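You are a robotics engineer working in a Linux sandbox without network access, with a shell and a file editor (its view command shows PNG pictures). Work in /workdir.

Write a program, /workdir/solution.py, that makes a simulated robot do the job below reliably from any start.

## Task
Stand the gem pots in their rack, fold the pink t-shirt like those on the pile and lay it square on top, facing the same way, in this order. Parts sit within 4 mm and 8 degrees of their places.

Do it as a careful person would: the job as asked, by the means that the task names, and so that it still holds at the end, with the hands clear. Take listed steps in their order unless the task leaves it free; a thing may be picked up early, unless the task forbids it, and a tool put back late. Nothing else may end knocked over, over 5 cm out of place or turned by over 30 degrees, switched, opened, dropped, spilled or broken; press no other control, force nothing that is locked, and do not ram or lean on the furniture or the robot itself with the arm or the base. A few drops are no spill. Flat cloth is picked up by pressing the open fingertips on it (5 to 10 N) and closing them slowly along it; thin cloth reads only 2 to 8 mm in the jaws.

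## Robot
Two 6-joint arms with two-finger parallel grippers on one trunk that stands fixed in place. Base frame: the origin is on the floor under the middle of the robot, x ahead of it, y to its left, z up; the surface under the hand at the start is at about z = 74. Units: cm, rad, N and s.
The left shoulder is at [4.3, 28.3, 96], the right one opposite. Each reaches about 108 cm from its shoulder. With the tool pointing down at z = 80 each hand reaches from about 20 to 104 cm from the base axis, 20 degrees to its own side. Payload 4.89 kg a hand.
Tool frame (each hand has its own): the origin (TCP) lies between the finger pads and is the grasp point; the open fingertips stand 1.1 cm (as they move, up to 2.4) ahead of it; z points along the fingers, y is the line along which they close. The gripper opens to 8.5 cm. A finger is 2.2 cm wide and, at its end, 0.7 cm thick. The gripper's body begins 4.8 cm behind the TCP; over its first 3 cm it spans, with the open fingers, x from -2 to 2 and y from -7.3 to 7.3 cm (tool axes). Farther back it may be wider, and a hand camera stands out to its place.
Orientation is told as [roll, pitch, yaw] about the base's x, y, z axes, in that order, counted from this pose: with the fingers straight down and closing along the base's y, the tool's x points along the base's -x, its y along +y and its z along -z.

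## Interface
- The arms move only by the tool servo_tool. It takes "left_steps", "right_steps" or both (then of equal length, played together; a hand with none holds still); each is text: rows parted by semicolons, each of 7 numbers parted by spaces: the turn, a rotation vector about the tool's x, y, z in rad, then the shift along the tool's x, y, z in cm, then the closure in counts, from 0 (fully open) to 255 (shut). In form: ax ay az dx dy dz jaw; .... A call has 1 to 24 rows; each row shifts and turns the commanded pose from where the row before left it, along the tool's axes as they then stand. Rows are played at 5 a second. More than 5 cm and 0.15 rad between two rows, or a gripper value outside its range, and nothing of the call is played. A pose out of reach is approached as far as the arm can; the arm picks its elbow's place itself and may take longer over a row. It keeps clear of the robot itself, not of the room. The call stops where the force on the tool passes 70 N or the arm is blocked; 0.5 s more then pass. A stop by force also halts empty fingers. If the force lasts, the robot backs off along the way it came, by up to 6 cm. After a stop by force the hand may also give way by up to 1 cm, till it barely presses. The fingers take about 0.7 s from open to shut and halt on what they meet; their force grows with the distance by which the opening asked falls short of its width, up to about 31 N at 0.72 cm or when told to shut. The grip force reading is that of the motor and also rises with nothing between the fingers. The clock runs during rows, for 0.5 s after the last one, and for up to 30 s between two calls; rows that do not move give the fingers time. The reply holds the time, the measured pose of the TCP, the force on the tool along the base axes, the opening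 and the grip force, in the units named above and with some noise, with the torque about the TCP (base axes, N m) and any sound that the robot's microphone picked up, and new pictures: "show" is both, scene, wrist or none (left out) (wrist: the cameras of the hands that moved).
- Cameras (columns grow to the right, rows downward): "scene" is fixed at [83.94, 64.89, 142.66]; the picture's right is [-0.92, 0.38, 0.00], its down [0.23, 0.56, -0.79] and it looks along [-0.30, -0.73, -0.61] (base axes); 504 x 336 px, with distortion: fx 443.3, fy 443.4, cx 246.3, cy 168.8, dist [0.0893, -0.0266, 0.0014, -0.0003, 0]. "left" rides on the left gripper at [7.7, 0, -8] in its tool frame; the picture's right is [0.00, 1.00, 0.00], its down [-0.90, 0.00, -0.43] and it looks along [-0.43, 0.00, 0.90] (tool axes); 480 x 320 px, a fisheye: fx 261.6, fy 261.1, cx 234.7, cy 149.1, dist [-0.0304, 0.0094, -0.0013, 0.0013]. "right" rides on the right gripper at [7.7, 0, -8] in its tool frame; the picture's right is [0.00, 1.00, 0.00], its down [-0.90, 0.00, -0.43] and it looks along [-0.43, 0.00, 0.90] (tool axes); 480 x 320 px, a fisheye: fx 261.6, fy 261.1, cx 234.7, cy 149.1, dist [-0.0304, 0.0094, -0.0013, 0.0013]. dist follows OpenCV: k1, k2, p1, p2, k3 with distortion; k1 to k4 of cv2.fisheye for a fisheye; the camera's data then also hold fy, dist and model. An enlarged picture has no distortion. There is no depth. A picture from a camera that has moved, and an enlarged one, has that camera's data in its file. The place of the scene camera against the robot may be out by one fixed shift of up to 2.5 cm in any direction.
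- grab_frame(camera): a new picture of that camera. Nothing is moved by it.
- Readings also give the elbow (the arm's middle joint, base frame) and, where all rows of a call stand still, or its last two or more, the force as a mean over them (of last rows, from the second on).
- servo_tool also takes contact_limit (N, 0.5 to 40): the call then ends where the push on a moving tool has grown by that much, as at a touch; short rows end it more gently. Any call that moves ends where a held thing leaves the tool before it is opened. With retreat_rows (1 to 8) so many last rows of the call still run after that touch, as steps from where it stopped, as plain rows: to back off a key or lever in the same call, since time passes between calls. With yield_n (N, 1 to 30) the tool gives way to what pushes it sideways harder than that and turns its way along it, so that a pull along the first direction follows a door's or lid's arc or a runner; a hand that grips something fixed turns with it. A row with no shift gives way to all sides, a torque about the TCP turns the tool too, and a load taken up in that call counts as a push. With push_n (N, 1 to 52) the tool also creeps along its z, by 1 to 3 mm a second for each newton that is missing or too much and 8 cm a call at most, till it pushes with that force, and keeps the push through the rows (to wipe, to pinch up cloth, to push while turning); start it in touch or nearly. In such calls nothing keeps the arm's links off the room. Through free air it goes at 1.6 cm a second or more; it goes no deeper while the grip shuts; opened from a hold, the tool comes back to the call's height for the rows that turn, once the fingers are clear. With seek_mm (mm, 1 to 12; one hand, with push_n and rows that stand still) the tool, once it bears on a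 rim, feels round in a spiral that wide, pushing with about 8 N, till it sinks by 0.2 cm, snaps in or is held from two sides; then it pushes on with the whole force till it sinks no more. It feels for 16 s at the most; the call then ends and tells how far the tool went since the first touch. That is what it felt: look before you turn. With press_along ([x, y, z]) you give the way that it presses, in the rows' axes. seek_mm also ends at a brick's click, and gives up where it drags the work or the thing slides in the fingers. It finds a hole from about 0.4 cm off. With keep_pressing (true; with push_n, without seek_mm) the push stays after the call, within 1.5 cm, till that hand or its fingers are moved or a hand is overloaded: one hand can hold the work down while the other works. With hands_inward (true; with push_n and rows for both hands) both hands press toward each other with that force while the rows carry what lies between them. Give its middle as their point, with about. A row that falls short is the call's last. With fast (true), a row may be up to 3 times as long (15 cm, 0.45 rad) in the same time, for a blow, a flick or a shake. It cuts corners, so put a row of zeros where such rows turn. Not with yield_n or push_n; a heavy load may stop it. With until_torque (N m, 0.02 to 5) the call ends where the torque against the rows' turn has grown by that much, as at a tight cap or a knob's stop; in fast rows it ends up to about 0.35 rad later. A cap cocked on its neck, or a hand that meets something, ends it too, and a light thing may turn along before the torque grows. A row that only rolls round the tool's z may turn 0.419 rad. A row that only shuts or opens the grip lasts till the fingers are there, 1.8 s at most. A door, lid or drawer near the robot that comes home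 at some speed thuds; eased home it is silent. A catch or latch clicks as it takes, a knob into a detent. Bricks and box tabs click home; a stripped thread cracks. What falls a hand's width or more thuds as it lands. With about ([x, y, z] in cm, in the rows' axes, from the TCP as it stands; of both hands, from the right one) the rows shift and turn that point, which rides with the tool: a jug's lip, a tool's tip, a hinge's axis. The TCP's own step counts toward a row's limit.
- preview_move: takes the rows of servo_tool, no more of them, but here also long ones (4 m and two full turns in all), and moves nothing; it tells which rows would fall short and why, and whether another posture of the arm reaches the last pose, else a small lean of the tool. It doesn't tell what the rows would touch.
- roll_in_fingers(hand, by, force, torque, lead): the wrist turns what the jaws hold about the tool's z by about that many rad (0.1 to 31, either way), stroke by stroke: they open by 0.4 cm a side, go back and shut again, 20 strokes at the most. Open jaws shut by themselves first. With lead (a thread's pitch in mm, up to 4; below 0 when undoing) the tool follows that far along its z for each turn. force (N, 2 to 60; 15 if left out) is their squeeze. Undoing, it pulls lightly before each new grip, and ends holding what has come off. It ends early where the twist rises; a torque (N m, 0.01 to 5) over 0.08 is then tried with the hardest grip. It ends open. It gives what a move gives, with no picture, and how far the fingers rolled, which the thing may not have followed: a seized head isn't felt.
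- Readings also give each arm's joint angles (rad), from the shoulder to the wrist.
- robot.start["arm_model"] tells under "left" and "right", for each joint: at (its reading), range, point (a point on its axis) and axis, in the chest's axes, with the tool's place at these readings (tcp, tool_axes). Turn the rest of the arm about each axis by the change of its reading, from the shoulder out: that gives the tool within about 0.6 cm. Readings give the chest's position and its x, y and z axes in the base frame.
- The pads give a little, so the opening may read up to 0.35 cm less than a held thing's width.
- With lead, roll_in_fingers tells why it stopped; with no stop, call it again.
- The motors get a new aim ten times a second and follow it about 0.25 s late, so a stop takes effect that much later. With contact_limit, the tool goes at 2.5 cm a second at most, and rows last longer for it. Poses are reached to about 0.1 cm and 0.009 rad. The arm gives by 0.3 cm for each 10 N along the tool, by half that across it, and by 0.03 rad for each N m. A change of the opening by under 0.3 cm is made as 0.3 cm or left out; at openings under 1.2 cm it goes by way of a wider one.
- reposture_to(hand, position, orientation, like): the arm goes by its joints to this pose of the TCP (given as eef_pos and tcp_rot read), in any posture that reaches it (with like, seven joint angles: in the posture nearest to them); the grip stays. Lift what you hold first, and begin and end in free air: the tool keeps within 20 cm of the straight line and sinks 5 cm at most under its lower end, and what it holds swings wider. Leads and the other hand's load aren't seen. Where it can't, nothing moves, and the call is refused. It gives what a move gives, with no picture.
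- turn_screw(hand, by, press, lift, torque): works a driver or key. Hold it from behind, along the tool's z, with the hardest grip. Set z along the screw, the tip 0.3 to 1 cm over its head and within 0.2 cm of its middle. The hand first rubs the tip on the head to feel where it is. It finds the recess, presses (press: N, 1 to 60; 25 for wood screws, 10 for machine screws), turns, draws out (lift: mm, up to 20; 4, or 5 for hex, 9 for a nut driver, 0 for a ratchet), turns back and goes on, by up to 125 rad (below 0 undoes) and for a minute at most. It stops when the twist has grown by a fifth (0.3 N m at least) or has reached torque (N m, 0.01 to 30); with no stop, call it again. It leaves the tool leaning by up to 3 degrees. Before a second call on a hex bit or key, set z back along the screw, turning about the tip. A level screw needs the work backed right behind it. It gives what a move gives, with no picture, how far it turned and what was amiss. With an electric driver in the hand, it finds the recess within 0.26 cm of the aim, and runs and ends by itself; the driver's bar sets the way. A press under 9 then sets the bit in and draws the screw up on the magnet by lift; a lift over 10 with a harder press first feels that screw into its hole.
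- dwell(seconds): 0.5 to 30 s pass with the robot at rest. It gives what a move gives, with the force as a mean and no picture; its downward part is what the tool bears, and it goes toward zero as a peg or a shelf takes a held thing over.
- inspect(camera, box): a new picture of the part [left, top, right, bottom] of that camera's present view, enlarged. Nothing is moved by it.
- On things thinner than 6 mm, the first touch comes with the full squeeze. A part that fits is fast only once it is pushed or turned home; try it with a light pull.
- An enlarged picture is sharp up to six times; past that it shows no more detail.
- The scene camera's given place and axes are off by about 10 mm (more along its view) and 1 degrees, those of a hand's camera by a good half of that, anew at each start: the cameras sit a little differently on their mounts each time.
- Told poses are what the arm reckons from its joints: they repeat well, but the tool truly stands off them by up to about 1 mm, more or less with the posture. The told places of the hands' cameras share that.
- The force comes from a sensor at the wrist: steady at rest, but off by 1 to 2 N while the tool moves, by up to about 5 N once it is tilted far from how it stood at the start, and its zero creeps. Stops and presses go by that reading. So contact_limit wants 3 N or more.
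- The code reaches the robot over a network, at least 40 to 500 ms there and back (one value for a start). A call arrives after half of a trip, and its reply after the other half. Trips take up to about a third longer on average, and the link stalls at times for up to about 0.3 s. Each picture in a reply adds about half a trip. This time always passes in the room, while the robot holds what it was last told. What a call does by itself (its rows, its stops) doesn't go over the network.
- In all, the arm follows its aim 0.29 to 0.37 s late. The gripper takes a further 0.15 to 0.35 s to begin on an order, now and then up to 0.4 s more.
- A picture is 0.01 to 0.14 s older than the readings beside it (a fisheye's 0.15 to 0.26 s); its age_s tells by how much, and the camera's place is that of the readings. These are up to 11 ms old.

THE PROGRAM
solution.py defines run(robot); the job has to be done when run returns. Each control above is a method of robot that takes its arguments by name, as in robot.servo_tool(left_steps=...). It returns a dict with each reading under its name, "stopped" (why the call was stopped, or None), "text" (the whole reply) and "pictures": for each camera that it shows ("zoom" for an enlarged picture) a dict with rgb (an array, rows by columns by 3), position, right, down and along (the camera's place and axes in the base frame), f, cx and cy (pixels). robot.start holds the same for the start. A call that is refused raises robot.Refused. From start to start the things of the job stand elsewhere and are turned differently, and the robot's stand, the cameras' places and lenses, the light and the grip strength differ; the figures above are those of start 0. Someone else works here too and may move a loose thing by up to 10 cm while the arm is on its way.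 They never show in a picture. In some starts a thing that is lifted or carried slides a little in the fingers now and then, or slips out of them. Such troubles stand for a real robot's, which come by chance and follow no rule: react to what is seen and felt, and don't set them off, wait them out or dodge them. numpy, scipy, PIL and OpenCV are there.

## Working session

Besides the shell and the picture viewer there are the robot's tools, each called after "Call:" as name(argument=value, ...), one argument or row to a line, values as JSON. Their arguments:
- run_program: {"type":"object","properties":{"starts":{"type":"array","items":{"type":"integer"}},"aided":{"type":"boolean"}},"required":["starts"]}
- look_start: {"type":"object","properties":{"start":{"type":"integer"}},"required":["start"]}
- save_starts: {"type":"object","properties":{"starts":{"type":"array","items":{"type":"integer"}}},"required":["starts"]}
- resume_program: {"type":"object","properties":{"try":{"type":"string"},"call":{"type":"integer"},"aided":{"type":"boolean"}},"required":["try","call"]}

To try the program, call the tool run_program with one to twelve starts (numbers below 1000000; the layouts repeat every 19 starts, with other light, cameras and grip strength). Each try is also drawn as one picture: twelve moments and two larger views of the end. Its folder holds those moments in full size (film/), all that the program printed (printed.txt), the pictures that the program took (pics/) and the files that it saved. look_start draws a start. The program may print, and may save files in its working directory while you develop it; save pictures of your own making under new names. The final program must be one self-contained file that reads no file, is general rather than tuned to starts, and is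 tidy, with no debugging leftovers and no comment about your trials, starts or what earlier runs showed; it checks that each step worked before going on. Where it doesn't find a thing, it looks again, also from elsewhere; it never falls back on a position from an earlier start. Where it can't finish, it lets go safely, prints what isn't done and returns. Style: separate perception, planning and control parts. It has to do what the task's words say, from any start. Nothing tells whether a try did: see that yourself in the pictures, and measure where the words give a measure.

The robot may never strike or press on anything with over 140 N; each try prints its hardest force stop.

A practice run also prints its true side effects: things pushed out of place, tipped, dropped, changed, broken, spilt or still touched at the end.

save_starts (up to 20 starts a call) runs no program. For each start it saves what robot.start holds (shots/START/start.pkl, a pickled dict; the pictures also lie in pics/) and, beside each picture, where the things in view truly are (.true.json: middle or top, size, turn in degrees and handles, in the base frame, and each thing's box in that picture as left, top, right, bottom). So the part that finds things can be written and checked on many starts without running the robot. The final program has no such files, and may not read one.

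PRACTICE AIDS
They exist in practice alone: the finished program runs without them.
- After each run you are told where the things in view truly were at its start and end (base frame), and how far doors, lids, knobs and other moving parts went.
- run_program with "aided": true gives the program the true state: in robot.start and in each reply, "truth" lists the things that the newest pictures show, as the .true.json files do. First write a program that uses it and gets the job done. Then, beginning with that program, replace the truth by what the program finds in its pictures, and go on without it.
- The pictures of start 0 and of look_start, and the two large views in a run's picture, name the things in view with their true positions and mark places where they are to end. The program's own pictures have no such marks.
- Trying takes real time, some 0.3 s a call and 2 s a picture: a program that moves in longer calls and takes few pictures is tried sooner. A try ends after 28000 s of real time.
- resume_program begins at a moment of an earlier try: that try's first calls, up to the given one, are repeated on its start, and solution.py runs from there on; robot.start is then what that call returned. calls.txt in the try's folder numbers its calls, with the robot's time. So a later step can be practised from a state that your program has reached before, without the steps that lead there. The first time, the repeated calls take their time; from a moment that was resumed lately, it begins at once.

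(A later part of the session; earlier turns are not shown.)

View /workdir/view/m.png

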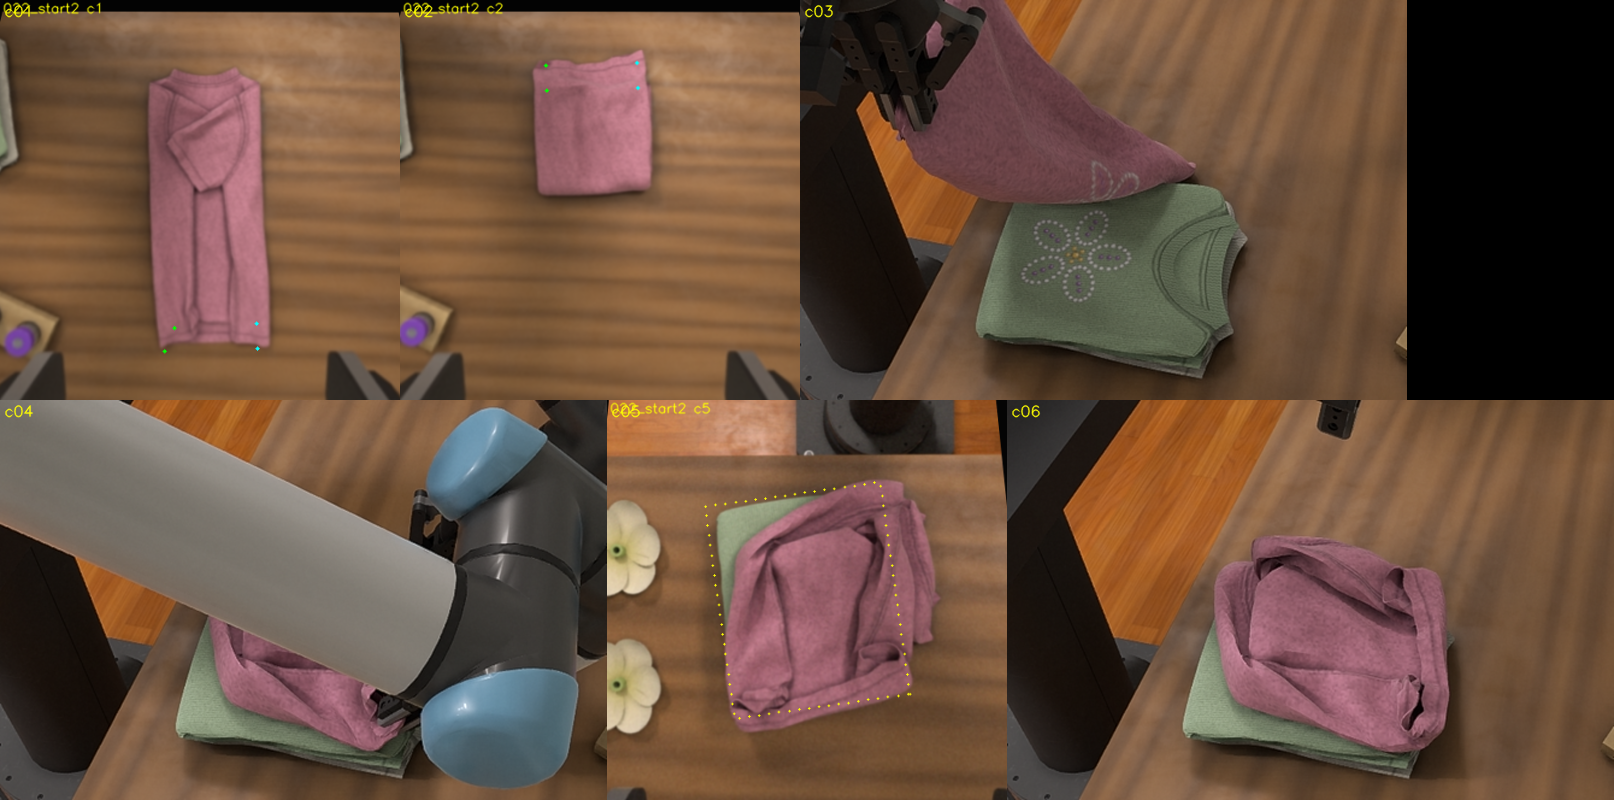

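```bash
cd /workdir; ls; wc -l src/*; cat dev/build.sh; cat src/a_head.py src/b_see.py
```

```text
dev
pics
runs
shots
solution.py
src
start0
view
  124 src/a_head.py
  284 src/b_see.py
   94 src/c_cloth.py
  295 src/d_plan.py
  179 src/e_control.py
  234 src/f_pots.py
  310 src/g_shirt.py
  112 src/z_dev.py
 1632 total
#!/bin/bash
# usage: build.sh [final | dev [extra.py]]
cd /workdir
cat src/[a-y]_*.py > solution.py
if [ "$1" != final ]; then cat src/z_dev.py $2 >> solution.py; fi
python3 -c "exec(open('solution.py').read())" && wc -l solution.py
"""Stand the gem pots in their rack, then spread, fold and stack the pink t-shirt.

Parts of this file: geometry, perception (pictures to places), planning (places to
poses), control (poses to robot calls) and the job itself. Units: cm, rad, N.
"""
from collections import namedtuple
from itertools import product

import cv2
import numpy as np
from scipy.optimize import least_squares
from scipy.spatial import cKDTree
from scipy.spatial.transform import Rotation

HANDS = ("left", "right")
OTHER = {"left": "right", "right": "left"}
SIDE = {"left": 1.0, "right": -1.0}
UP = np.array([0.0, 0.0, 1.0])

# The robot.
FINGERS_DOWN = np.diag([-1.0, 1.0, -1.0])
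FULL_OPENING = 8.5
TIP = 2.4                       # from the TCP to the fingertips, jaws nearly shut
HALF_FINGER = 1.1
CAMERA_AT = np.array([7.7, 0.0, -8.0])
CAMERA_TILT = 0.444
ARM_BASE = {"left": np.array([6.0, 42.0, 96.0]), "right": np.array([6.0, -42.0, 96.0])}
ARM_OFFSET, WRIST_LINK, HAND_LENGTH, ARM_LENGTH = 13.4, 10.0, 24.2, 80.0
NOMINAL_TABLE = 74.0

# The things of the job.
LID_RADIUS, LID_THICKNESS, LID_MIDDLE = 2.0, 0.92, 3.33
RACK_HALF, RACK_HEIGHT = np.array([10.0, 3.4]), 1.7
WELLS, WELL_RADIUS, WELL_FLOOR = (-6.8, 0.0, 6.8), 2.02, 0.6
PILE_HEIGHT = 3.8

# The flat shirt: u runs from the collar to the hem, v across.
SHIRT_LENGTH, HALF_BODY = 42.3, 15.5
SLEEVE_TIP, CUFF_END, ARMPIT = (10.3, 23.7), (18.8, 19.3), (18.3, 15.9)
HALF_OUTLINE = [(1.0, 0.0), (0.0, 4.5), (1.3, 5.8), (4.3, 12.8), SLEEVE_TIP, CUFF_END,
                ARMPIT, (SHIRT_LENGTH, HALF_BODY)]
SHIRT_OUTLINE = np.array(HALF_OUTLINE + [(u, -v) for u, v in HALF_OUTLINE[:0:-1]])


class Trouble(Exception):
    """A step did not work; the text says how."""


# --------------------------------------------------------------------------- geometry

def heading(angle):
    return np.array([np.cos(angle), np.sin(angle)])


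def bearing(vector):
    return float(np.arctan2(vector[1], vector[0]))


def wrap(angle):
    return (angle + np.pi) % (2 * np.pi) - np.pi


def length(vector):
    return np.linalg.norm(vector, axis=-1)


def unit(vector):
    return np.asarray(vector, float) / max(length(vector), 1e-9)


def at_height(xy, z):
    xy = np.asarray(xy, float)[..., :2]
    return np.concatenate([xy, np.full(xy.shape[:-1] + (1,), z)], axis=-1)


def turn(rotation_vector):
    return Rotation.from_rotvec(rotation_vector).as_matrix()


def fingers_down(yaw, lean=0.0):
    """Tool axes: the camera lies behind `yaw`, and the fingers lean forward by `lean`."""
    return turn(UP * yaw) @ turn([0.0, -lean, 0.0]) @ FINGERS_DOWN


def leaned(axes, toward, angle):
    """Tool axes with the fingers swung toward a level direction."""
    return turn(np.cross(at_height(toward, 0.0), UP) * angle) @ axes


class Frame(namedtuple("Frame", "x y angle")):
    """A place and direction on the table."""

    @property
    def origin(self):
        return np.array([self.x, self.y])

    @property
    def axes(self):
        return np.array([heading(self.angle), heading(self.angle + np.pi / 2)])

    def out(self, points):
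        return np.asarray(points, float) @ self.axes + self.origin

    def into(self, points):
        return (np.asarray(points, float) - self.origin) @ self.axes.T


def box_corners(half):
    return np.array([(1, 1), (-1, 1), (-1, -1), (1, -1)]) * np.asarray(half, float)


def along_outline(polygon, spacing):
    """Evenly spaced points on a closed polygon."""
    closed = np.vstack([polygon, polygon[:1]])
    run = np.concatenate([[0.0], np.cumsum(length(np.diff(closed, axis=0)))])
    stops = np.arange(0.0, run[-1], spacing)
    return np.column_stack([np.interp(stops, run, closed[:, k]) for k in (0, 1)])


def box_distance(frame, half, points):
    """How far points lie outside a rectangle; negative inside."""
    excess = np.abs(frame.into(points)) - half
    return length(np.maximum(excess, 0.0)) + np.minimum(excess.max(axis=-1), 0.0)


# ------------------------------------------------------------------------- perception

class View:
    """An enlarged hand-camera picture, with the camera's mounting error taken out."""

    def __init__(self, picture, mount, wood):
        self.picture, self.wood = picture, wood
        self.told_position = np.array(picture["position"], float)
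        self.told_axes = np.column_stack([picture[k] for k in ("right", "down", "along")])
        self.position = self.told_position + self.told_axes @ mount[:3]
        self.axes = self.told_axes @ turn(mount[3:])

    def local(self, points):
        """Points in the camera's axes: right, down, along."""
        return (np.asarray(points, float) - self.position) @ self.axes

    def plan(self, centre, half, z, scale):
        """The picture as a map of the level plane at height z, `scale` pixels to a cm."""
        steps = np.arange(-half, half, 1.0 / scale)
        grid = np.stack(np.meshgrid(centre[0] + steps, centre[1] + steps, indexing="ij"), -1)
        local = self.local(at_height(grid, z))
        slopes = local[..., :2] / np.maximum(local[..., 2:], 1e-3)
        rgb = np.asarray(self.picture["rgb"], np.float32)
        pixels = (slopes * self.picture["f"] + [self.picture["cx"], self.picture["cy"]])
        pixels = pixels.astype(np.float32)
        shrink = self.picture["f"] / length(at_height(centre, z) - self.position) / scale
        rgb = cv2.GaussianBlur(rgb, (0, 0), max(0.7, 0.4 * shrink))
        logs = np.log(cv2.remap(rgb, pixels[..., 0], pixels[..., 1], cv2.INTER_LINEAR) + 4.0)
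        tone = np.dstack([logs[..., 0] - logs[..., 1], logs[..., 2] - logs[..., 1], logs[..., 1]])
        inside = np.all((pixels > 1) & (pixels < np.array(rgb.shape[1::-1]) - 2), axis=-1)
        on_hand = (slopes[..., 1] > 0.15) & (tone[..., 0] - self.wood[0] < -0.1) & (
            tone[..., 1] - self.wood[1] < 0.5) & (tone[..., 2] - self.wood[2] < -0.1)
        on_hand = morph(morph(on_hand, cv2.MORPH_OPEN, 1), cv2.MORPH_DILATE, 0.4 * scale)
        return Plan(tone - self.wood.astype(np.float32), inside & ~on_hand, grid, scale)


class Plan:
    """A map of colours relative to the table's wood: log red/green, blue/green, green."""

    def __init__(self, tone, seen, grid, scale):
        self.tone, self.seen, self.grid, self.scale = tone, seen, grid, scale
        self.red, self.blue, self.light = tone[..., 0], tone[..., 1], tone[..., 2]

    def to_table(self, pixels):
        return np.asarray(pixels, float)[..., ::-1] / self.scale + self.grid[0, 0]

    def to_pixels(self, points):
        return ((np.asarray(points, float) - self.grid[0, 0]) * self.scale)[..., ::-1]

    def sample(self, layer, points):
        pixels = self.to_pixels(points).astype(np.float32)
        flat = pixels.reshape(1, -1, 2)
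        values = cv2.remap(layer.astype(np.float32), flat[..., 0], flat[..., 1], cv2.INTER_LINEAR)
        return values.reshape(pixels.shape[:-1])

    def outlines(self, mask, least_area):
        """Outlines of the mask's patches on the table, the largest first."""
        found, _ = cv2.findContours(mask.astype(np.uint8), cv2.RETR_EXTERNAL, cv2.CHAIN_APPROX_NONE)
        found = [c for c in found if cv2.contourArea(c) >= least_area * self.scale ** 2]
        return [self.to_table(c[:, 0]) for c in sorted(found, key=cv2.contourArea, reverse=True)]

    def fill(self, polygon):
        mask = np.zeros(self.seen.shape, np.uint8)
        cv2.fillPoly(mask, [np.round(self.to_pixels(polygon) * 8).astype(np.int32)], 1, shift=3)
        return mask.astype(bool)

    def purple(self):
        return self.seen & (self.blue > 0.8) & (self.blue - self.red > 0.72)

    def pink(self):
        mask = (self.blue > 0.18) & (self.blue + 1.2 * self.red > 0.25) & (self.blue - self.red < 0.68)
        return morph(self.seen & mask, cv2.MORPH_OPEN, 0.3 * self.scale)

    def green(self):
        mask = (self.red < -0.33) & (self.blue > 0.0) & (self.blue < 0.45)
        return morph(self.seen & mask, cv2.MORPH_OPEN, 0.3 * self.scale)

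    def bare(self):
        return self.seen & (np.abs(self.red) < 0.13) & (self.blue > -0.16) & (self.blue < 0.27)


def morph(mask, operation, radius):
    size = 2 * max(1, int(round(radius))) + 1
    disc = cv2.getStructuringElement(cv2.MORPH_ELLIPSE, (size, size))
    return cv2.morphologyEx(mask.astype(np.uint8), operation, disc).astype(bool)


def area_and_middle(outline):
    moments = cv2.moments(outline.astype(np.float32))
    return moments["m00"], np.array([moments["m10"], moments["m01"]]) / max(moments["m00"], 1e-9)


def hull(outline):
    return cv2.convexHull(outline.astype(np.float32))[:, 0].astype(float)


def wood_tone(plan):
    """The commonest brown of a map, as an offset to the tone it was drawn with."""
    brown = plan.seen & (plan.red - plan.blue > 0.55) & (plan.red - plan.blue < 1.1)
    return np.median(plan.tone[brown if brown.any() else plan.seen], axis=0)


Lid = namedtuple("Lid", "xy z round")


def fit_lid(view, xy, z, free):
    """Lay an upright lid's silhouette on the purple patch near xy; `free` frees its height."""
    plan = view.plan(xy, 5.0, z, 24)
    purple = plan.purple()
    if not purple.any():
        return None
    depth = np.exp(plan.light) * (np.exp(plan.blue) + 2.0 * np.exp(plan.red) - 3.0)
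    mask = (depth > 0.4 * np.median(depth[purple])) & morph(purple, cv2.MORPH_DILATE, 6)
    patches = plan.outlines(morph(mask, cv2.MORPH_OPEN, 4), 2.0)
    if not patches:
        return None
    patch = min(patches, key=lambda patch: length(patch.mean(axis=0) - xy))
    normals = heading(np.linspace(0.0, 2 * np.pi, 48, endpoint=False))
    extents = (patch @ normals).max(axis=0) + 0.5 / plan.scale
    nadir, camera_z = view.position[:2], view.position[2]
    # Seen steeply, the lid's shaded side is too narrow and dark to count in full.
    slant = length(patch.mean(axis=0) - nadir) / (camera_z - z)
    rim_heights = LID_THICKNESS * np.array([[0.5], [0.5 - min(slant / 0.65, 1.0)]])

    def misfit(values):
        scales = (camera_z - z) / (camera_z - values[2] - rim_heights)
        rims = nadir @ normals + scales * ((values[:2] - nadir) @ normals + LID_RADIUS)
        return np.append(rims.max(axis=0) - extents, (values[2] - z) * (0.002 if free else 10.0))

    best = least_squares(misfit, [*patch.mean(axis=0), z], loss="cauchy", f_scale=0.04).x
    errors = np.abs(misfit(best)[:-1])
    return Lid(best[:2], best[2], np.percentile(errors, 70) < (0.12 if free else 0.35))


def find_lids(view, centre, half, z, free=False):
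    """The purple lids in a view; they are taken to be at height z unless that is `free`."""
    rough = view.plan(centre, half, z, 4)
    patches = rough.outlines(morph(rough.purple(), cv2.MORPH_CLOSE, 1), 2.5)
    lids = [fit_lid(view, patch.mean(axis=0), z, free) for patch in patches]
    return [lid for lid in lids if lid is not None]


def calibrate(sightings, pots):
    """Fit both cameras' mounting errors and the lids' places to sightings of the lids.

    A sighting is (hand, view, pot number, where its lid was seen in the camera's axes).
    """
    def misfit(values):
        mounts, places = values[:12].reshape(2, 6), values[12:].reshape(-1, 3)
        terms = [(mounts / ([0.5] * 3 + [0.01] * 3)).ravel(), ((places - pots) / (5.0, 5.0, 0.15)).ravel()]
        for hand, view, number, seen in sightings:
            mount = mounts[HANDS.index(hand)]
            position = view.told_position + view.told_axes @ mount[:3]
            local = (places[number] - position) @ view.told_axes @ turn(mount[3:])
            terms.append((local[:2] - seen[:2] * local[2] / seen[2]) / (0.02 + 0.0007 * local[2]))
            terms.append([(local[2] - seen[2]) / (0.0005 * local[2] ** 2)])
        return np.concatenate(terms)

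    best = least_squares(misfit, np.append(np.zeros(12), pots), loss="soft_l1", f_scale=2.0, x_scale="jac").x
    return dict(zip(HANDS, best[:12].reshape(2, 6))), best[12:].reshape(-1, 3)


def find_table(plan):
    """The table's near edge (least x), far edge and left edge (greatest y)."""
    top = morph(plan.bare() | plan.pink(), cv2.MORPH_OPEN, 1)
    beyond = plan.seen & ~top

    def edge(first, second, axis):
        """The line with the most pixels of `first` just before it and `second` just after."""
        first, second = np.moveaxis(first, axis, 0), np.moveaxis(second, axis, 0)
        counts = np.convolve((first[:-3] & second[3:]).sum(axis=1), np.ones(3) / 3, "same")
        found = plan.grid[0, 0, axis] + (counts.argmax() + 1.5) / plan.scale
        return found if counts.max() > 20.0 * plan.scale else None

    return edge(beyond, top, 0), edge(top, beyond, 0), edge(top, beyond, 1)


def rack_edges():
    """Points on the edges of the rack's top, with normals that point onto the top."""
    points, normals = [], []
    for sign in (1, -1):
        for u in np.linspace(-9.4, 9.4, 24):
            points.append((u, sign * RACK_HALF[1]))
            normals.append((0, -sign))
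        for v in np.linspace(-2.8, 2.8, 10):
            points.append((sign * RACK_HALF[0], v))
            normals.append((-sign, 0))
    for u in WELLS:
        for angle in np.linspace(0, 2 * np.pi, 16, endpoint=False):
            points.append((u, 0) + WELL_RADIUS * heading(angle))
            normals.append(heading(angle))
    return np.array(points, float), np.array(normals, float)


def guess_rack(view, centre, half, z):
    """The best match of a pale wooden bar with three holes."""
    plan = view.plan(centre, half + 12.0, z, 2)
    wooden = plan.seen & (plan.red > -0.24) & (plan.red < 0.1) & (np.abs(plan.blue) < 0.25)
    weight = cv2.GaussianBlur(wooden.astype(np.float32), (0, 0), 14) + 1e-3
    around = cv2.GaussianBlur(plan.light * wooden, (0, 0), 14) / weight
    pale = np.clip((plan.light - around) / 0.35 - plan.red / 0.14 - 0.8, -1.0, 1.0)
    pale = np.where(wooden, pale, np.where(plan.seen & ~plan.purple(), -1.0, 0.0)).astype(np.float32)
    steps = np.arange(-24, 25) / 2.0
    grid = np.stack(np.meshgrid(steps, steps, indexing="ij"), -1)
    best = (-np.inf, None)
    for angle in np.arange(0.0, np.pi, np.pi / 36):
        frame = Frame(0.0, 0.0, angle)
        outside = box_distance(frame, RACK_HALF, grid)
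        in_well = np.min([length(frame.into(grid) - (u, 0)) for u in WELLS], axis=0) < WELL_RADIUS
        top, ring = (outside < -0.2) & ~in_well, (outside > 0.6) & (outside < 2.0)
        pattern = (top / top.sum() - ring / ring.sum()).astype(np.float32)
        _, score, _, corner = cv2.minMaxLoc(cv2.matchTemplate(pale, pattern, cv2.TM_CCORR))
        if score > best[0]:
            best = (score, Frame(*plan.to_table(np.add(corner, 24)), angle))
    return best[1] if best[0] > 0.7 else None


def fit_rack(view, guess, z):
    """Lay the rack's edges on those in the view; None if too few of them agree."""
    plan = view.plan(guess.origin, 13.0, z, 16)
    usable = morph(plan.seen & (plan.blue < 0.3), cv2.MORPH_ERODE, 3)
    points, normals = rack_edges()
    nadir, frame, scale = view.position[:2], guess, 1.0
    for reach in (0.9, 0.5, 0.3):
        offsets = np.arange(-reach, reach + 0.01, 0.02)
        probes = nadir + (frame.out(points[:, None] + normals[:, None] * offsets[:, None]) - nadir) / scale
        step = (normals @ frame.axes)[:, None] * 0.08
        rise = plan.sample(plan.light, probes + step) - plan.sample(plan.light, probes - step)
        rise *= plan.sample(usable, probes) > 0.99
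        good = rise.max(axis=1) > 0.08
        if good.sum() < 25:
            return None
        found = probes[np.arange(len(points)), rise.argmax(axis=1)][good]

        def misfit(values):
            local = Frame(*values[:3]).into(nadir + (found - nadir) * values[3])
            return np.append(np.sum((local - points[good]) * normals[good], axis=1), 2.0 * (values[3] - 1.0))

        *values, scale = least_squares(misfit, [*frame, scale], loss="cauchy", f_scale=0.05).x
        frame = Frame(*values)
    agreeing = normals[good][np.abs(misfit([*frame, scale])[:-1]) < 0.12]
    return frame if np.linalg.eigvalsh(agreeing.T @ agreeing)[0] > 10.0 else None


def find_rack(view, centre, half, z):
    guess = guess_rack(view, centre, half, z)
    return None if guess is None else fit_rack(view, guess, z)


Packet = namedtuple("Packet", "frame half")


def fit_packet(outline, facing):
    """The rectangle round a folded shirt, its first axis within 45 degrees of `facing`."""
    points = along_outline(outline, 0.25)
    angle = facing + (np.radians(cv2.minAreaRect(points.astype(np.float32))[2]) - facing
                      + np.pi / 4) % (np.pi / 2) - np.pi / 4
    local = Frame(*area_and_middle(outline)[1], angle).into(points)
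    flanks = [local[(np.abs(local[:, 0]) < 0.7 * local[:, 0].max()) & (sign * local[:, 1] > 0)]
              for sign in (1, -1)]
    angle += np.mean([np.arctan(np.polyfit(*flank.T, 1)[0]) for flank in flanks])
    local = Frame(0.0, 0.0, angle).into(points)
    low, high = np.percentile(local, [1.0, 99.0], axis=0)
    return Packet(Frame(*Frame(0.0, 0.0, angle).out((low + high) / 2), angle), (high - low) / 2)


def find_pile(view, centre, half, z):
    """The top shirt of the pile, its first axis toward the collar."""
    plan = view.plan(centre, half, z, 6)
    for outline in plan.outlines(morph(plan.green(), cv2.MORPH_CLOSE, 3), 220.0):
        corners = cv2.boxPoints(cv2.minAreaRect(outline.astype(np.float32)))
        packet = fit_packet(outline, bearing(max(np.diff(corners[:3], axis=0), key=length)))
        if not 7.0 < packet.half[1] < packet.half[0] < 14.0:
            continue
        inside = plan.fill(outline)
        across = np.linspace(-0.9, 0.9, 30) * packet.half[1]
        filled = [plan.sample(inside, packet.frame.out([(end * (packet.half[0] - 0.8), v) for v in across])).mean()
                  for end in (1, -1)]
        # The collar's end is the ragged one; the fold at the other end is straight.
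        angle = packet.frame.angle + (np.pi if filled[0] > filled[1] else 0.0)
        return Packet(Frame(*packet.frame.origin, wrap(angle)), packet.half)
    return None
```

```bash
cd /workdir; cat src/c_cloth.py src/d_plan.py
```

```text
Cloth = namedtuple("Cloth", "plan mask outline area middle whole")
Tip = namedtuple("Tip", "xy inward bulk")


def find_cloth(view, centre, half, z):
    """The pink shirt's silhouette on the plane at height z."""
    plan = view.plan(centre, half, z, 5)
    outlines = plan.outlines(morph(plan.pink(), cv2.MORPH_CLOSE, 3), 110.0)
    if not outlines:
        return None
    mask = plan.fill(outlines[0])
    rim = morph(mask, cv2.MORPH_DILATE, 0.8 * plan.scale) & ~mask
    whole = (rim & ~plan.seen).sum() < 1.5 * plan.scale ** 2
    return Cloth(plan, mask, along_outline(outlines[0], 0.3), *area_and_middle(outlines[0]), whole)


def tip_at(cloth, xy):
    """A point of the outline, with the direction into the cloth and the area of cloth near it."""
    offsets = cloth.plan.grid[cloth.mask] - xy
    return Tip(xy, unit(offsets[length(offsets) < 5.0].mean(axis=0)),
               np.sum(length(offsets) < 8.0) / cloth.plan.scale ** 2)


def find_tips(cloth):
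    """The corners that stick out of the silhouette, those farthest from its middle first."""
    points, reach = cloth.outline, 13
    before, after = np.roll(points, reach, axis=0) - points, np.roll(points, -reach, axis=0) - points
    sharpness = np.sum(before * after, axis=1) / (length(before) * length(after) + 1e-9)
    on_hull = cKDTree(along_outline(hull(points), 0.3)).query(points)[0] < 0.4
    corners = []
    for index in np.argsort(-sharpness):
        if corners and sharpness[index] < -0.65:
            break
        if on_hull[index] and all(length(points[index] - corner) > 5.0 for corner in corners):
            corners.append(points[index])
    corners.sort(key=lambda corner: -length(corner - cloth.middle))
    return [tip_at(cloth, corner) for corner in corners]


def find_hem(cloth):
    """The shirt's frame as told by a hem that lies straight, and the misfit of that hem."""
    depth, best = 12.0, (None, np.inf)
    for angle in np.arange(-np.pi, np.pi, np.pi / 120):
        local = Frame(0.0, 0.0, angle).into(cloth.outline)
        end = np.percentile(local[:, 0], 93)
        band = local[local[:, 0] > end - depth]
        middle = np.mean(np.percentile(band[:, 1], [10, 90]))
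        frame = Frame(*Frame(0.0, 0.0, angle).out((end - SHIRT_LENGTH, middle)), angle)
        gaps = box_distance(Frame(end - 50.0, middle, 0.0), (50.0, HALF_BODY), band)
        misfit = np.sqrt(np.mean(gaps ** 2))
        if misfit < best[1]:
            best = (frame, misfit)
    return best


def fit_shirt(cloth, guess):
    """Lay the flat shirt's outline on the silhouette; gives its frame and each point's gap."""
    pattern, tree = along_outline(SHIRT_OUTLINE, 0.7), cKDTree(cloth.outline)
    firm = (np.abs(pattern[:, 1]) < HALF_BODY + 0.5) & (pattern[:, 0] < SHIRT_LENGTH - 0.1)

    def misfit(values):
        return tree.query(Frame(*values).out(pattern[firm]))[0]

    frame = Frame(*least_squares(misfit, guess, loss="cauchy", f_scale=0.6, x_scale=[1, 1, 0.05]).x)
    return frame, pattern, tree.query(frame.out(pattern))[0]


def lies_flat(cloth, guess):
    """The shirt's frame if it lies spread with both sleeves out, else None."""
    frame, pattern, gaps = fit_shirt(cloth, guess)
    sleeve = np.abs(pattern[:, 1]) > HALF_BODY + 0.5
    hem = pattern[:, 0] > SHIRT_LENGTH - 3.0
    allowed = np.where(sleeve, 3.5, np.where(hem, 3.2, 1.8))
    strays = cKDTree(frame.out(pattern)).query(cloth.outline)[0]
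    return frame if np.all(gaps < allowed) and strays.max() < 3.5 else None


def print_area(cloth):
    """The area of the pale print that shows on the cloth; only the front has one."""
    inner = morph(cloth.mask, cv2.MORPH_ERODE, cloth.plan.scale)
    if not inner.any():
        return 0.0
    pale = cloth.plan.red < np.median(cloth.plan.red[inner]) - 0.13
    return (pale & inner).sum() / cloth.plan.scale ** 2


def flank(cloth, frame, side, first, last):
    """The points of one side's edge between two stations, as (u, distance from the middle)."""
    local = frame.into(cloth.outline) * (1.0, side)
    stations = np.arange(first, last, 1.0)
    slices = [local[np.abs(local[:, 0] - u) < 0.5] for u in stations]
    return np.array([points[points[:, 1].argmax()] for points in slices if len(points)])


# --------------------------------------------------------------------------- planning

Pose = namedtuple("Pose", "position axes opening")
Room = namedtuple("Room", "z near far left rack pile")
Pinch = namedtuple("Pinch", "xy yaw lean")

PARKED = {hand: Pose(np.array([45.0, 47.0 * SIDE[hand], 108.0]), FINGERS_DOWN, FULL_OPENING)
          for hand in HANDS}
LEANS = np.arange(0.0, 0.56, 0.05)
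EASY_REACH = 97.0               # from the arm's base to a pinch, with a moderate lean
CARRY_HEIGHT = 46.0             # of the fingertips, with the shirt hanging from them
FOLD_ALLOWANCE = 2.0            # cloth that a crease and a pinch use up
FOLD_BITE, FOLD_OPENING, PILE_FOOT, PILE_END, PILE_LEAN = 1.25, 3.0, 0.5, 2.2, 0.7


def within_reach(hand, position, axes):
    wrist = position - HAND_LENGTH * axes[:, 2] - ARM_BASE[hand]
    swing = np.arcsin(min(ARM_OFFSET / max(length(wrist[:2]), 1e-6), 1.0))
    outward = at_height(heading(bearing(wrist) + SIDE[hand] * swing), 0.0)
    link = unit(np.cross(axes[:, 2], np.cross(UP, outward)))
    end = wrist - WRIST_LINK * link
    return np.hypot(end @ outward, end[2]) < ARM_LENGTH


def tip_pose(tip, axes, opening):
    return Pose(np.asarray(tip, float) - TIP * axes[:, 2], axes, opening)


def reaching(hand, tip, axes, opening):
    """The pose that puts the fingertips at a point, leaning outward no more than needed."""
    outward = unit((np.asarray(tip) - ARM_BASE[hand])[:2])
    for lean in np.arange(0.0, 1.0, 0.02):
        pose = tip_pose(tip, leaned(axes, outward, lean), opening)
        if within_reach(hand, pose.position, pose.axes):
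            break
    return pose


def looking(hand, point, height, opening, yaw=0.0, lean=-0.15):
    """A pose with the camera over a point, or as near to that as the arm gets."""
    outward = unit((np.asarray(point) - ARM_BASE[hand])[:2])
    for back in np.arange(0.0, height, 1.0):
        axes = leaned(fingers_down(yaw, lean), outward, np.arctan(back / height))
        position = point + at_height(-back * outward, height) - axes @ CAMERA_AT
        if within_reach(hand, position, axes):
            break
    return Pose(position, axes, opening)


def distance_from_base(hand, points):
    return length(np.asarray(points, float)[..., :2] - ARM_BASE[hand][:2])


def free_space(room, points):
    """How far points lie from the rack and the pile, and inside the table's edges."""
    points = np.asarray(points, float)
    return np.min([box_distance(room.rack, RACK_HALF, points),
                   box_distance(room.pile.frame, room.pile.half + 1.0, points),
                   points[..., 0] - room.near, room.far - points[..., 0],
                   room.left - points[..., 1], points[..., 1] - room.pile.frame.y], axis=0)


def wells_of(rack):
    return rack.out([(u, 0.0) for u in WELLS])


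def peering(lean):
    """How far past a well the hand goes for its camera to see the well behind a held pot."""
    return max(4.0 - 14.0 * lean, 0.0)


def plan_pot(room, pot, well, others):
    """The hand, the lean of its fingers and its yaws at the pot and at the well."""
    yaws = np.arange(-1.5, 1.51, 0.1)

    def crowding(yaw):
        fingers = pot + np.outer([-4.5, 4.5], heading(yaw + np.pi / 2))
        gaps = [box_distance(room.rack, RACK_HALF, fingers),
                box_distance(room.pile.frame, room.pile.half + 1.0, fingers)]
        gaps += [length(fingers - other) - LID_RADIUS for other in others]
        return max(3.0 - np.min(gaps), 0.0) + 0.2 * abs(yaw)

    def hidden(yaw):
        return abs(np.cos(yaw - room.rack.angle)) + 0.4 * abs(yaw)

    def reaches(hand, xy, yaw, lean):
        ahead = xy + peering(lean) * heading(yaw)
        return within_reach(hand, at_height(ahead, room.z + 13.0), fingers_down(yaw, lean))

    for lean in LEANS:
        for hand in sorted(HANDS, key=lambda hand: distance_from_base(hand, [pot, well]).max()):
            at_pot, at_well = ([yaw for yaw in yaws if reaches(hand, xy, yaw, lean)] for xy in (pot, well))
            if at_pot and at_well:
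                return hand, lean, min(at_pot, key=crowding), min(at_well, key=hidden)
    raise Trouble("a pot or its well is out of reach")


def pinch_poses(pinches, z, opening):
    return {hand: tip_pose(at_height(pinch.xy, z), fingers_down(pinch.yaw, pinch.lean), opening)
            for hand, pinch in pinches.items()}


def pinch_options(hand, xy, across, z):
    """A few distinct ways to pinch at a point, each with its cost; the jaws close near to `across`."""
    options = []
    for ideal, least_lean in product(wrap(bearing(across) + np.array([-0.5, 0.5]) * np.pi), (0.0, 0.35)):
        ways = sorted((2.0 * abs(twist) + lean + 0.2 * abs(ideal + twist), ideal + twist, lean)
                      for twist, lean in product(np.arange(-1.35, 1.36, 0.15), LEANS[LEANS > least_lean - 0.01]))
        for cost, yaw, lean in ways:
            if abs(yaw) < 2.5 and within_reach(hand, *tip_pose(at_height(xy, z + 3.0), fingers_down(yaw, lean), 0.0)[:2]):
                options.append((cost, Pinch(xy, yaw, lean)))
                break
    return options


def ways_to_pinch(sharings, z):
    """All ways to pinch, the best first. A sharing gives each hand a spot: point, closing direction."""
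    ways = []
    for sharing in sharings:
        for options in product(*(pinch_options(hand, *spot, z) for hand, spot in sharing.items())):
            costs, pinches = zip(*options)
            cost, way = sum(costs), dict(zip(sharing, pinches))
            if len(way) == 2:
                # The hands had better not cross, nor have their cameras between them.
                span = way["left"].xy - way["right"].xy
                crowded = sum(min(-SIDE[hand] * heading(way[hand].yaw) @ unit(span), 0.0) for hand in HANDS)
                cost += -unit(span)[1] - 15.0 * crowded / length(span)
            ways.append((cost, way))
    return [way for _, way in sorted(ways, key=lambda way: way[0])]


def either_way(spots):
    return [dict(zip(HANDS, spots)), dict(zip(HANDS, spots[::-1]))]


def bite(tip, depth):
    """The spot where a tip of the cloth is pinched."""
    return tip.xy + depth * tip.inward, tip.inward


def first_tip(tips, middle, tried, goal):
    """Of the untried tips that stick out farthest, the one nearest to where it is to go."""
    tips = [tip for tip in tips if distance_from_base("left", tip.xy) < EASY_REACH + 3.0]
    tips = [tip for tip in tips if all(length(tip.xy - old) > 8.0 for old in tried)] or tips
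    if not tips:
        raise Trouble("the shirt is out of reach")
    farthest = max(length(tip.xy - middle) for tip in tips)
    return min((tip for tip in tips if length(tip.xy - middle) > farthest - 1.5),
               key=lambda tip: length(tip.xy - goal))


def neighbouring_tips(tips, released):
    """The tip that hung lowest in the last lay, and one a shirt's width from it; or None."""
    across = heading(bearing(released[1] - released[0]) + np.pi / 2)
    lowest = max(tips, key=lambda tip: abs((tip.xy - released[0]) @ across))
    partners = [tip for tip in tips if 27.0 < length(tip.xy - lowest.xy) < 36.0]
    untouched = [tip for tip in partners if length(np.array(released) - tip.xy).min() > 10.0]
    return [lowest, min(untouched or partners, key=lambda tip: tip.bulk)] if partners else None


def plan_place(room, shapes, duties, angles):
    """The frame where shapes (outline, margin, weight) have room and duties (hand, point, weight) are in reach."""
    xs, ys = np.arange(room.near, room.near + 40.0, 1.0), np.arange(room.pile.frame.y, room.left, 1.0)
    origins = np.stack(np.meshgrid(xs, ys, indexing="ij"), -1).reshape(-1, 1, 2)
    best = (np.inf, None)
    for angle in angles:
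        turned = Frame(0.0, 0.0, angle)
        cost = 4.0 * abs(angle - np.median(angles))
        for outline, margin, weight in shapes:
            points = along_outline(outline, 2.5)
            points = np.vstack([points, (points + points.mean(axis=0))[::2] / 2])
            space = free_space(room, origins + turned.out(points)).min(axis=1)
            cost = cost + weight * np.maximum(margin - space, 0.0)
        for hand, point, weight in duties:
            distance = distance_from_base(hand, origins[:, 0] + turned.out(point))
            cost = cost + weight * np.maximum(distance - EASY_REACH, 0.0) + 0.02 * distance
        if cost.min() < best[0]:
            best = (cost.min(), Frame(*origins[cost.argmin(), 0], angle))
    return best[1]


def rectangle(first, last, half_width):
    return np.array([(first, half_width), (last, half_width), (last, -half_width), (first, -half_width)])


def place_for_dragging(room):
    """Where the left hand draws the shirt out, the trailing end at the origin."""
    run = rectangle(0.0, 46.0, 11.0)
    return plan_place(room, [(run, 4.0, 20.0), (run, 8.0, 0.15)], [("right", (0.0, 0.0), 3.0)],
                      np.pi / 2 + np.arange(-3, 4) * 0.1)


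def place_for_opening(room):
    """Where both hands lay the shirt out by two tips, the trailing edge at the origin."""
    body, sleeves = rectangle(0.0, 40.0, HALF_BODY), rectangle(20.0, 40.0, 22.0)
    return plan_place(room, [(body, 4.0, 20.0), (sleeves, 2.0, 20.0), (body, 8.0, 0.15)],
                      [(hand, (36.0, 20.0 * SIDE[hand]), 1.0) for hand in HANDS], np.arange(-4, 5) * 0.1)


def place_for_folding(room):
    """Where the flat shirt is folded, the collar at the origin."""
    body = rectangle(0.0, SHIRT_LENGTH + 2.0, HALF_BODY)
    duties = [("right", (SHIRT_LENGTH, -13.0), 3.0), ("left", (SHIRT_LENGTH, -14.0), 3.0),
              ("right", (12.0, 21.0), 0.7)]
    return plan_place(room, [(body, 3.5, 20.0), (SHIRT_OUTLINE, 4.0, 20.0), (body, 8.0, 0.15)], duties,
                      np.arange(-4, 5) * 0.05)


def place_for_turning(room):
    """Where the shirt is laid crosswise, so that the hands can change corners."""
    body = rectangle(0.0, SHIRT_LENGTH + 2.0, HALF_BODY)
    duties = [("right", (SHIRT_LENGTH, 14.0), 3.0), ("right", (0.0, -14.0), 1.0)]
    return plan_place(room, [(body, 1.5, 20.0), (body, 4.0, 1.0)], duties, -1.5 + np.arange(-2, 3) * 0.1)


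class Hold(namedtuple("Hold", "offsets yaws leans")):
    """Hands that carry cloth together: each one's offset across, yaw and lean in a moving frame."""

    def poses(self, frame, z, lean=0.0):
        """`lean` swings the fingers toward the frame's first axis."""
        return {hand: reaching(hand, at_height(frame.out((0.0, offset)), z),
                               leaned(fingers_down(frame.angle + self.yaws[hand], self.leans[hand]),
                                      frame.axes[0], lean), 0.0)
                for hand, offset in self.offsets.items()}

    def widened(self, by):
        return self._replace(offsets={hand: offset + SIDE[hand] * by / 2 for hand, offset in self.offsets.items()})

    @property
    def width(self):
        return self.offsets["left"] - self.offsets["right"]


def hold_of(pinches):
    """The hold that two pinches make, and its frame; the left hand is on its left."""
    span = pinches["left"].xy - pinches["right"].xy
    frame = Frame(*(pinches["right"].xy + span / 2), wrap(bearing(span) - np.pi / 2))
    return Hold({hand: SIDE[hand] * length(span) / 2 for hand in HANDS},
                {hand: pinches[hand].yaw - frame.angle for hand in HANDS},
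                {hand: pinches[hand].lean if length(span) < 20.0 else 0.0 for hand in HANDS}), frame


def shifted(frame, u, v=0.0):
    return Frame(*frame.out((u, v)), frame.angle)


def carrying(hold, stations):
    """Poses along stations (frame, height, lean), close enough to keep the hands' spacing."""
    values = np.array([(*frame, z, lean) for frame, z, lean in stations])
    values[:, 2] = np.unwrap(values[:, 2])
    steps = []
    for first, last in zip(values[:-1], values[1:]):
        change = np.abs(last - first)
        count = int(np.ceil(max(length(change[[0, 1, 3]]) / 4.0, change[[2, 4]].max() / 0.12, 1.0)))
        steps.extend(np.linspace(first, last, count + 1)[1:])
    return [hold.poses(Frame(*step[:3]), *step[3:]) for step in steps]


def lifting(start, above, z):
    """The stations that lift cloth off the table till it hangs at another frame."""
    return [(start, z, 0.0), (start, z + 8.0, 0.0), (above, z + CARRY_HEIGHT, 0.0)]


def laying(goal, run, z, end_height):
    """The stations that lay hanging cloth down from a frame's origin along its first axis."""
    return [(goal, z + CARRY_HEIGHT, 0.0), (goal, z + min(run, 41.0), 0.0), (shifted(goal, run), z + end_height, 0.0)]


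def folding_arc(pinches, crease, z, rise):
    """Poses that carry pinched cloth in an arc over a crease, along that frame's first axis."""
    steps = []
    for share in np.linspace(0.0, 1.0, 9)[1:]:
        step = {}
        for hand, pinch in pinches.items():
            way = max(-2 * crease.into(pinch.xy)[0] - FOLD_ALLOWANCE, 2.0)
            height = z + 0.2 + min(0.15 * way, rise) * share + 0.4 * way * np.sin(np.pi * share)
            tip = at_height(pinch.xy + crease.axes[0] * way * (1.0 - np.cos(np.pi * share)) / 2, height)
            step[hand] = reaching(hand, tip, fingers_down(pinch.yaw, pinch.lean), 0.0)
        steps.append(step)
    return steps


def onto_pile(start, hanging, pile, z):
    """The stations that lift a packet by its collar end and tip it over onto the pile."""
    top, foot = z + PILE_HEIGHT + 0.4, -pile.half[0] + PILE_FOOT
    high = top + hanging + 6.0
    lift = [(shifted(start, hanging * (1.0 - np.cos(angle))), z + hanging * np.sin(angle), 0.0)
            for angle in np.linspace(0.0, np.pi / 2, 4)]
    lift += [(lift[-1][0], high, 0.0), (shifted(pile.frame, foot), high, 0.0)]
    lay = [(shifted(pile.frame, foot + (hanging - 1.0) * np.sin(angle)),
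            top + PILE_END * np.sin(angle) + (hanging - 1.0) * np.cos(angle), -PILE_LEAN * np.sin(angle))
           for angle in np.linspace(0.0, np.pi / 2, 6)]
    return lift, lift[-1:] + lay
```

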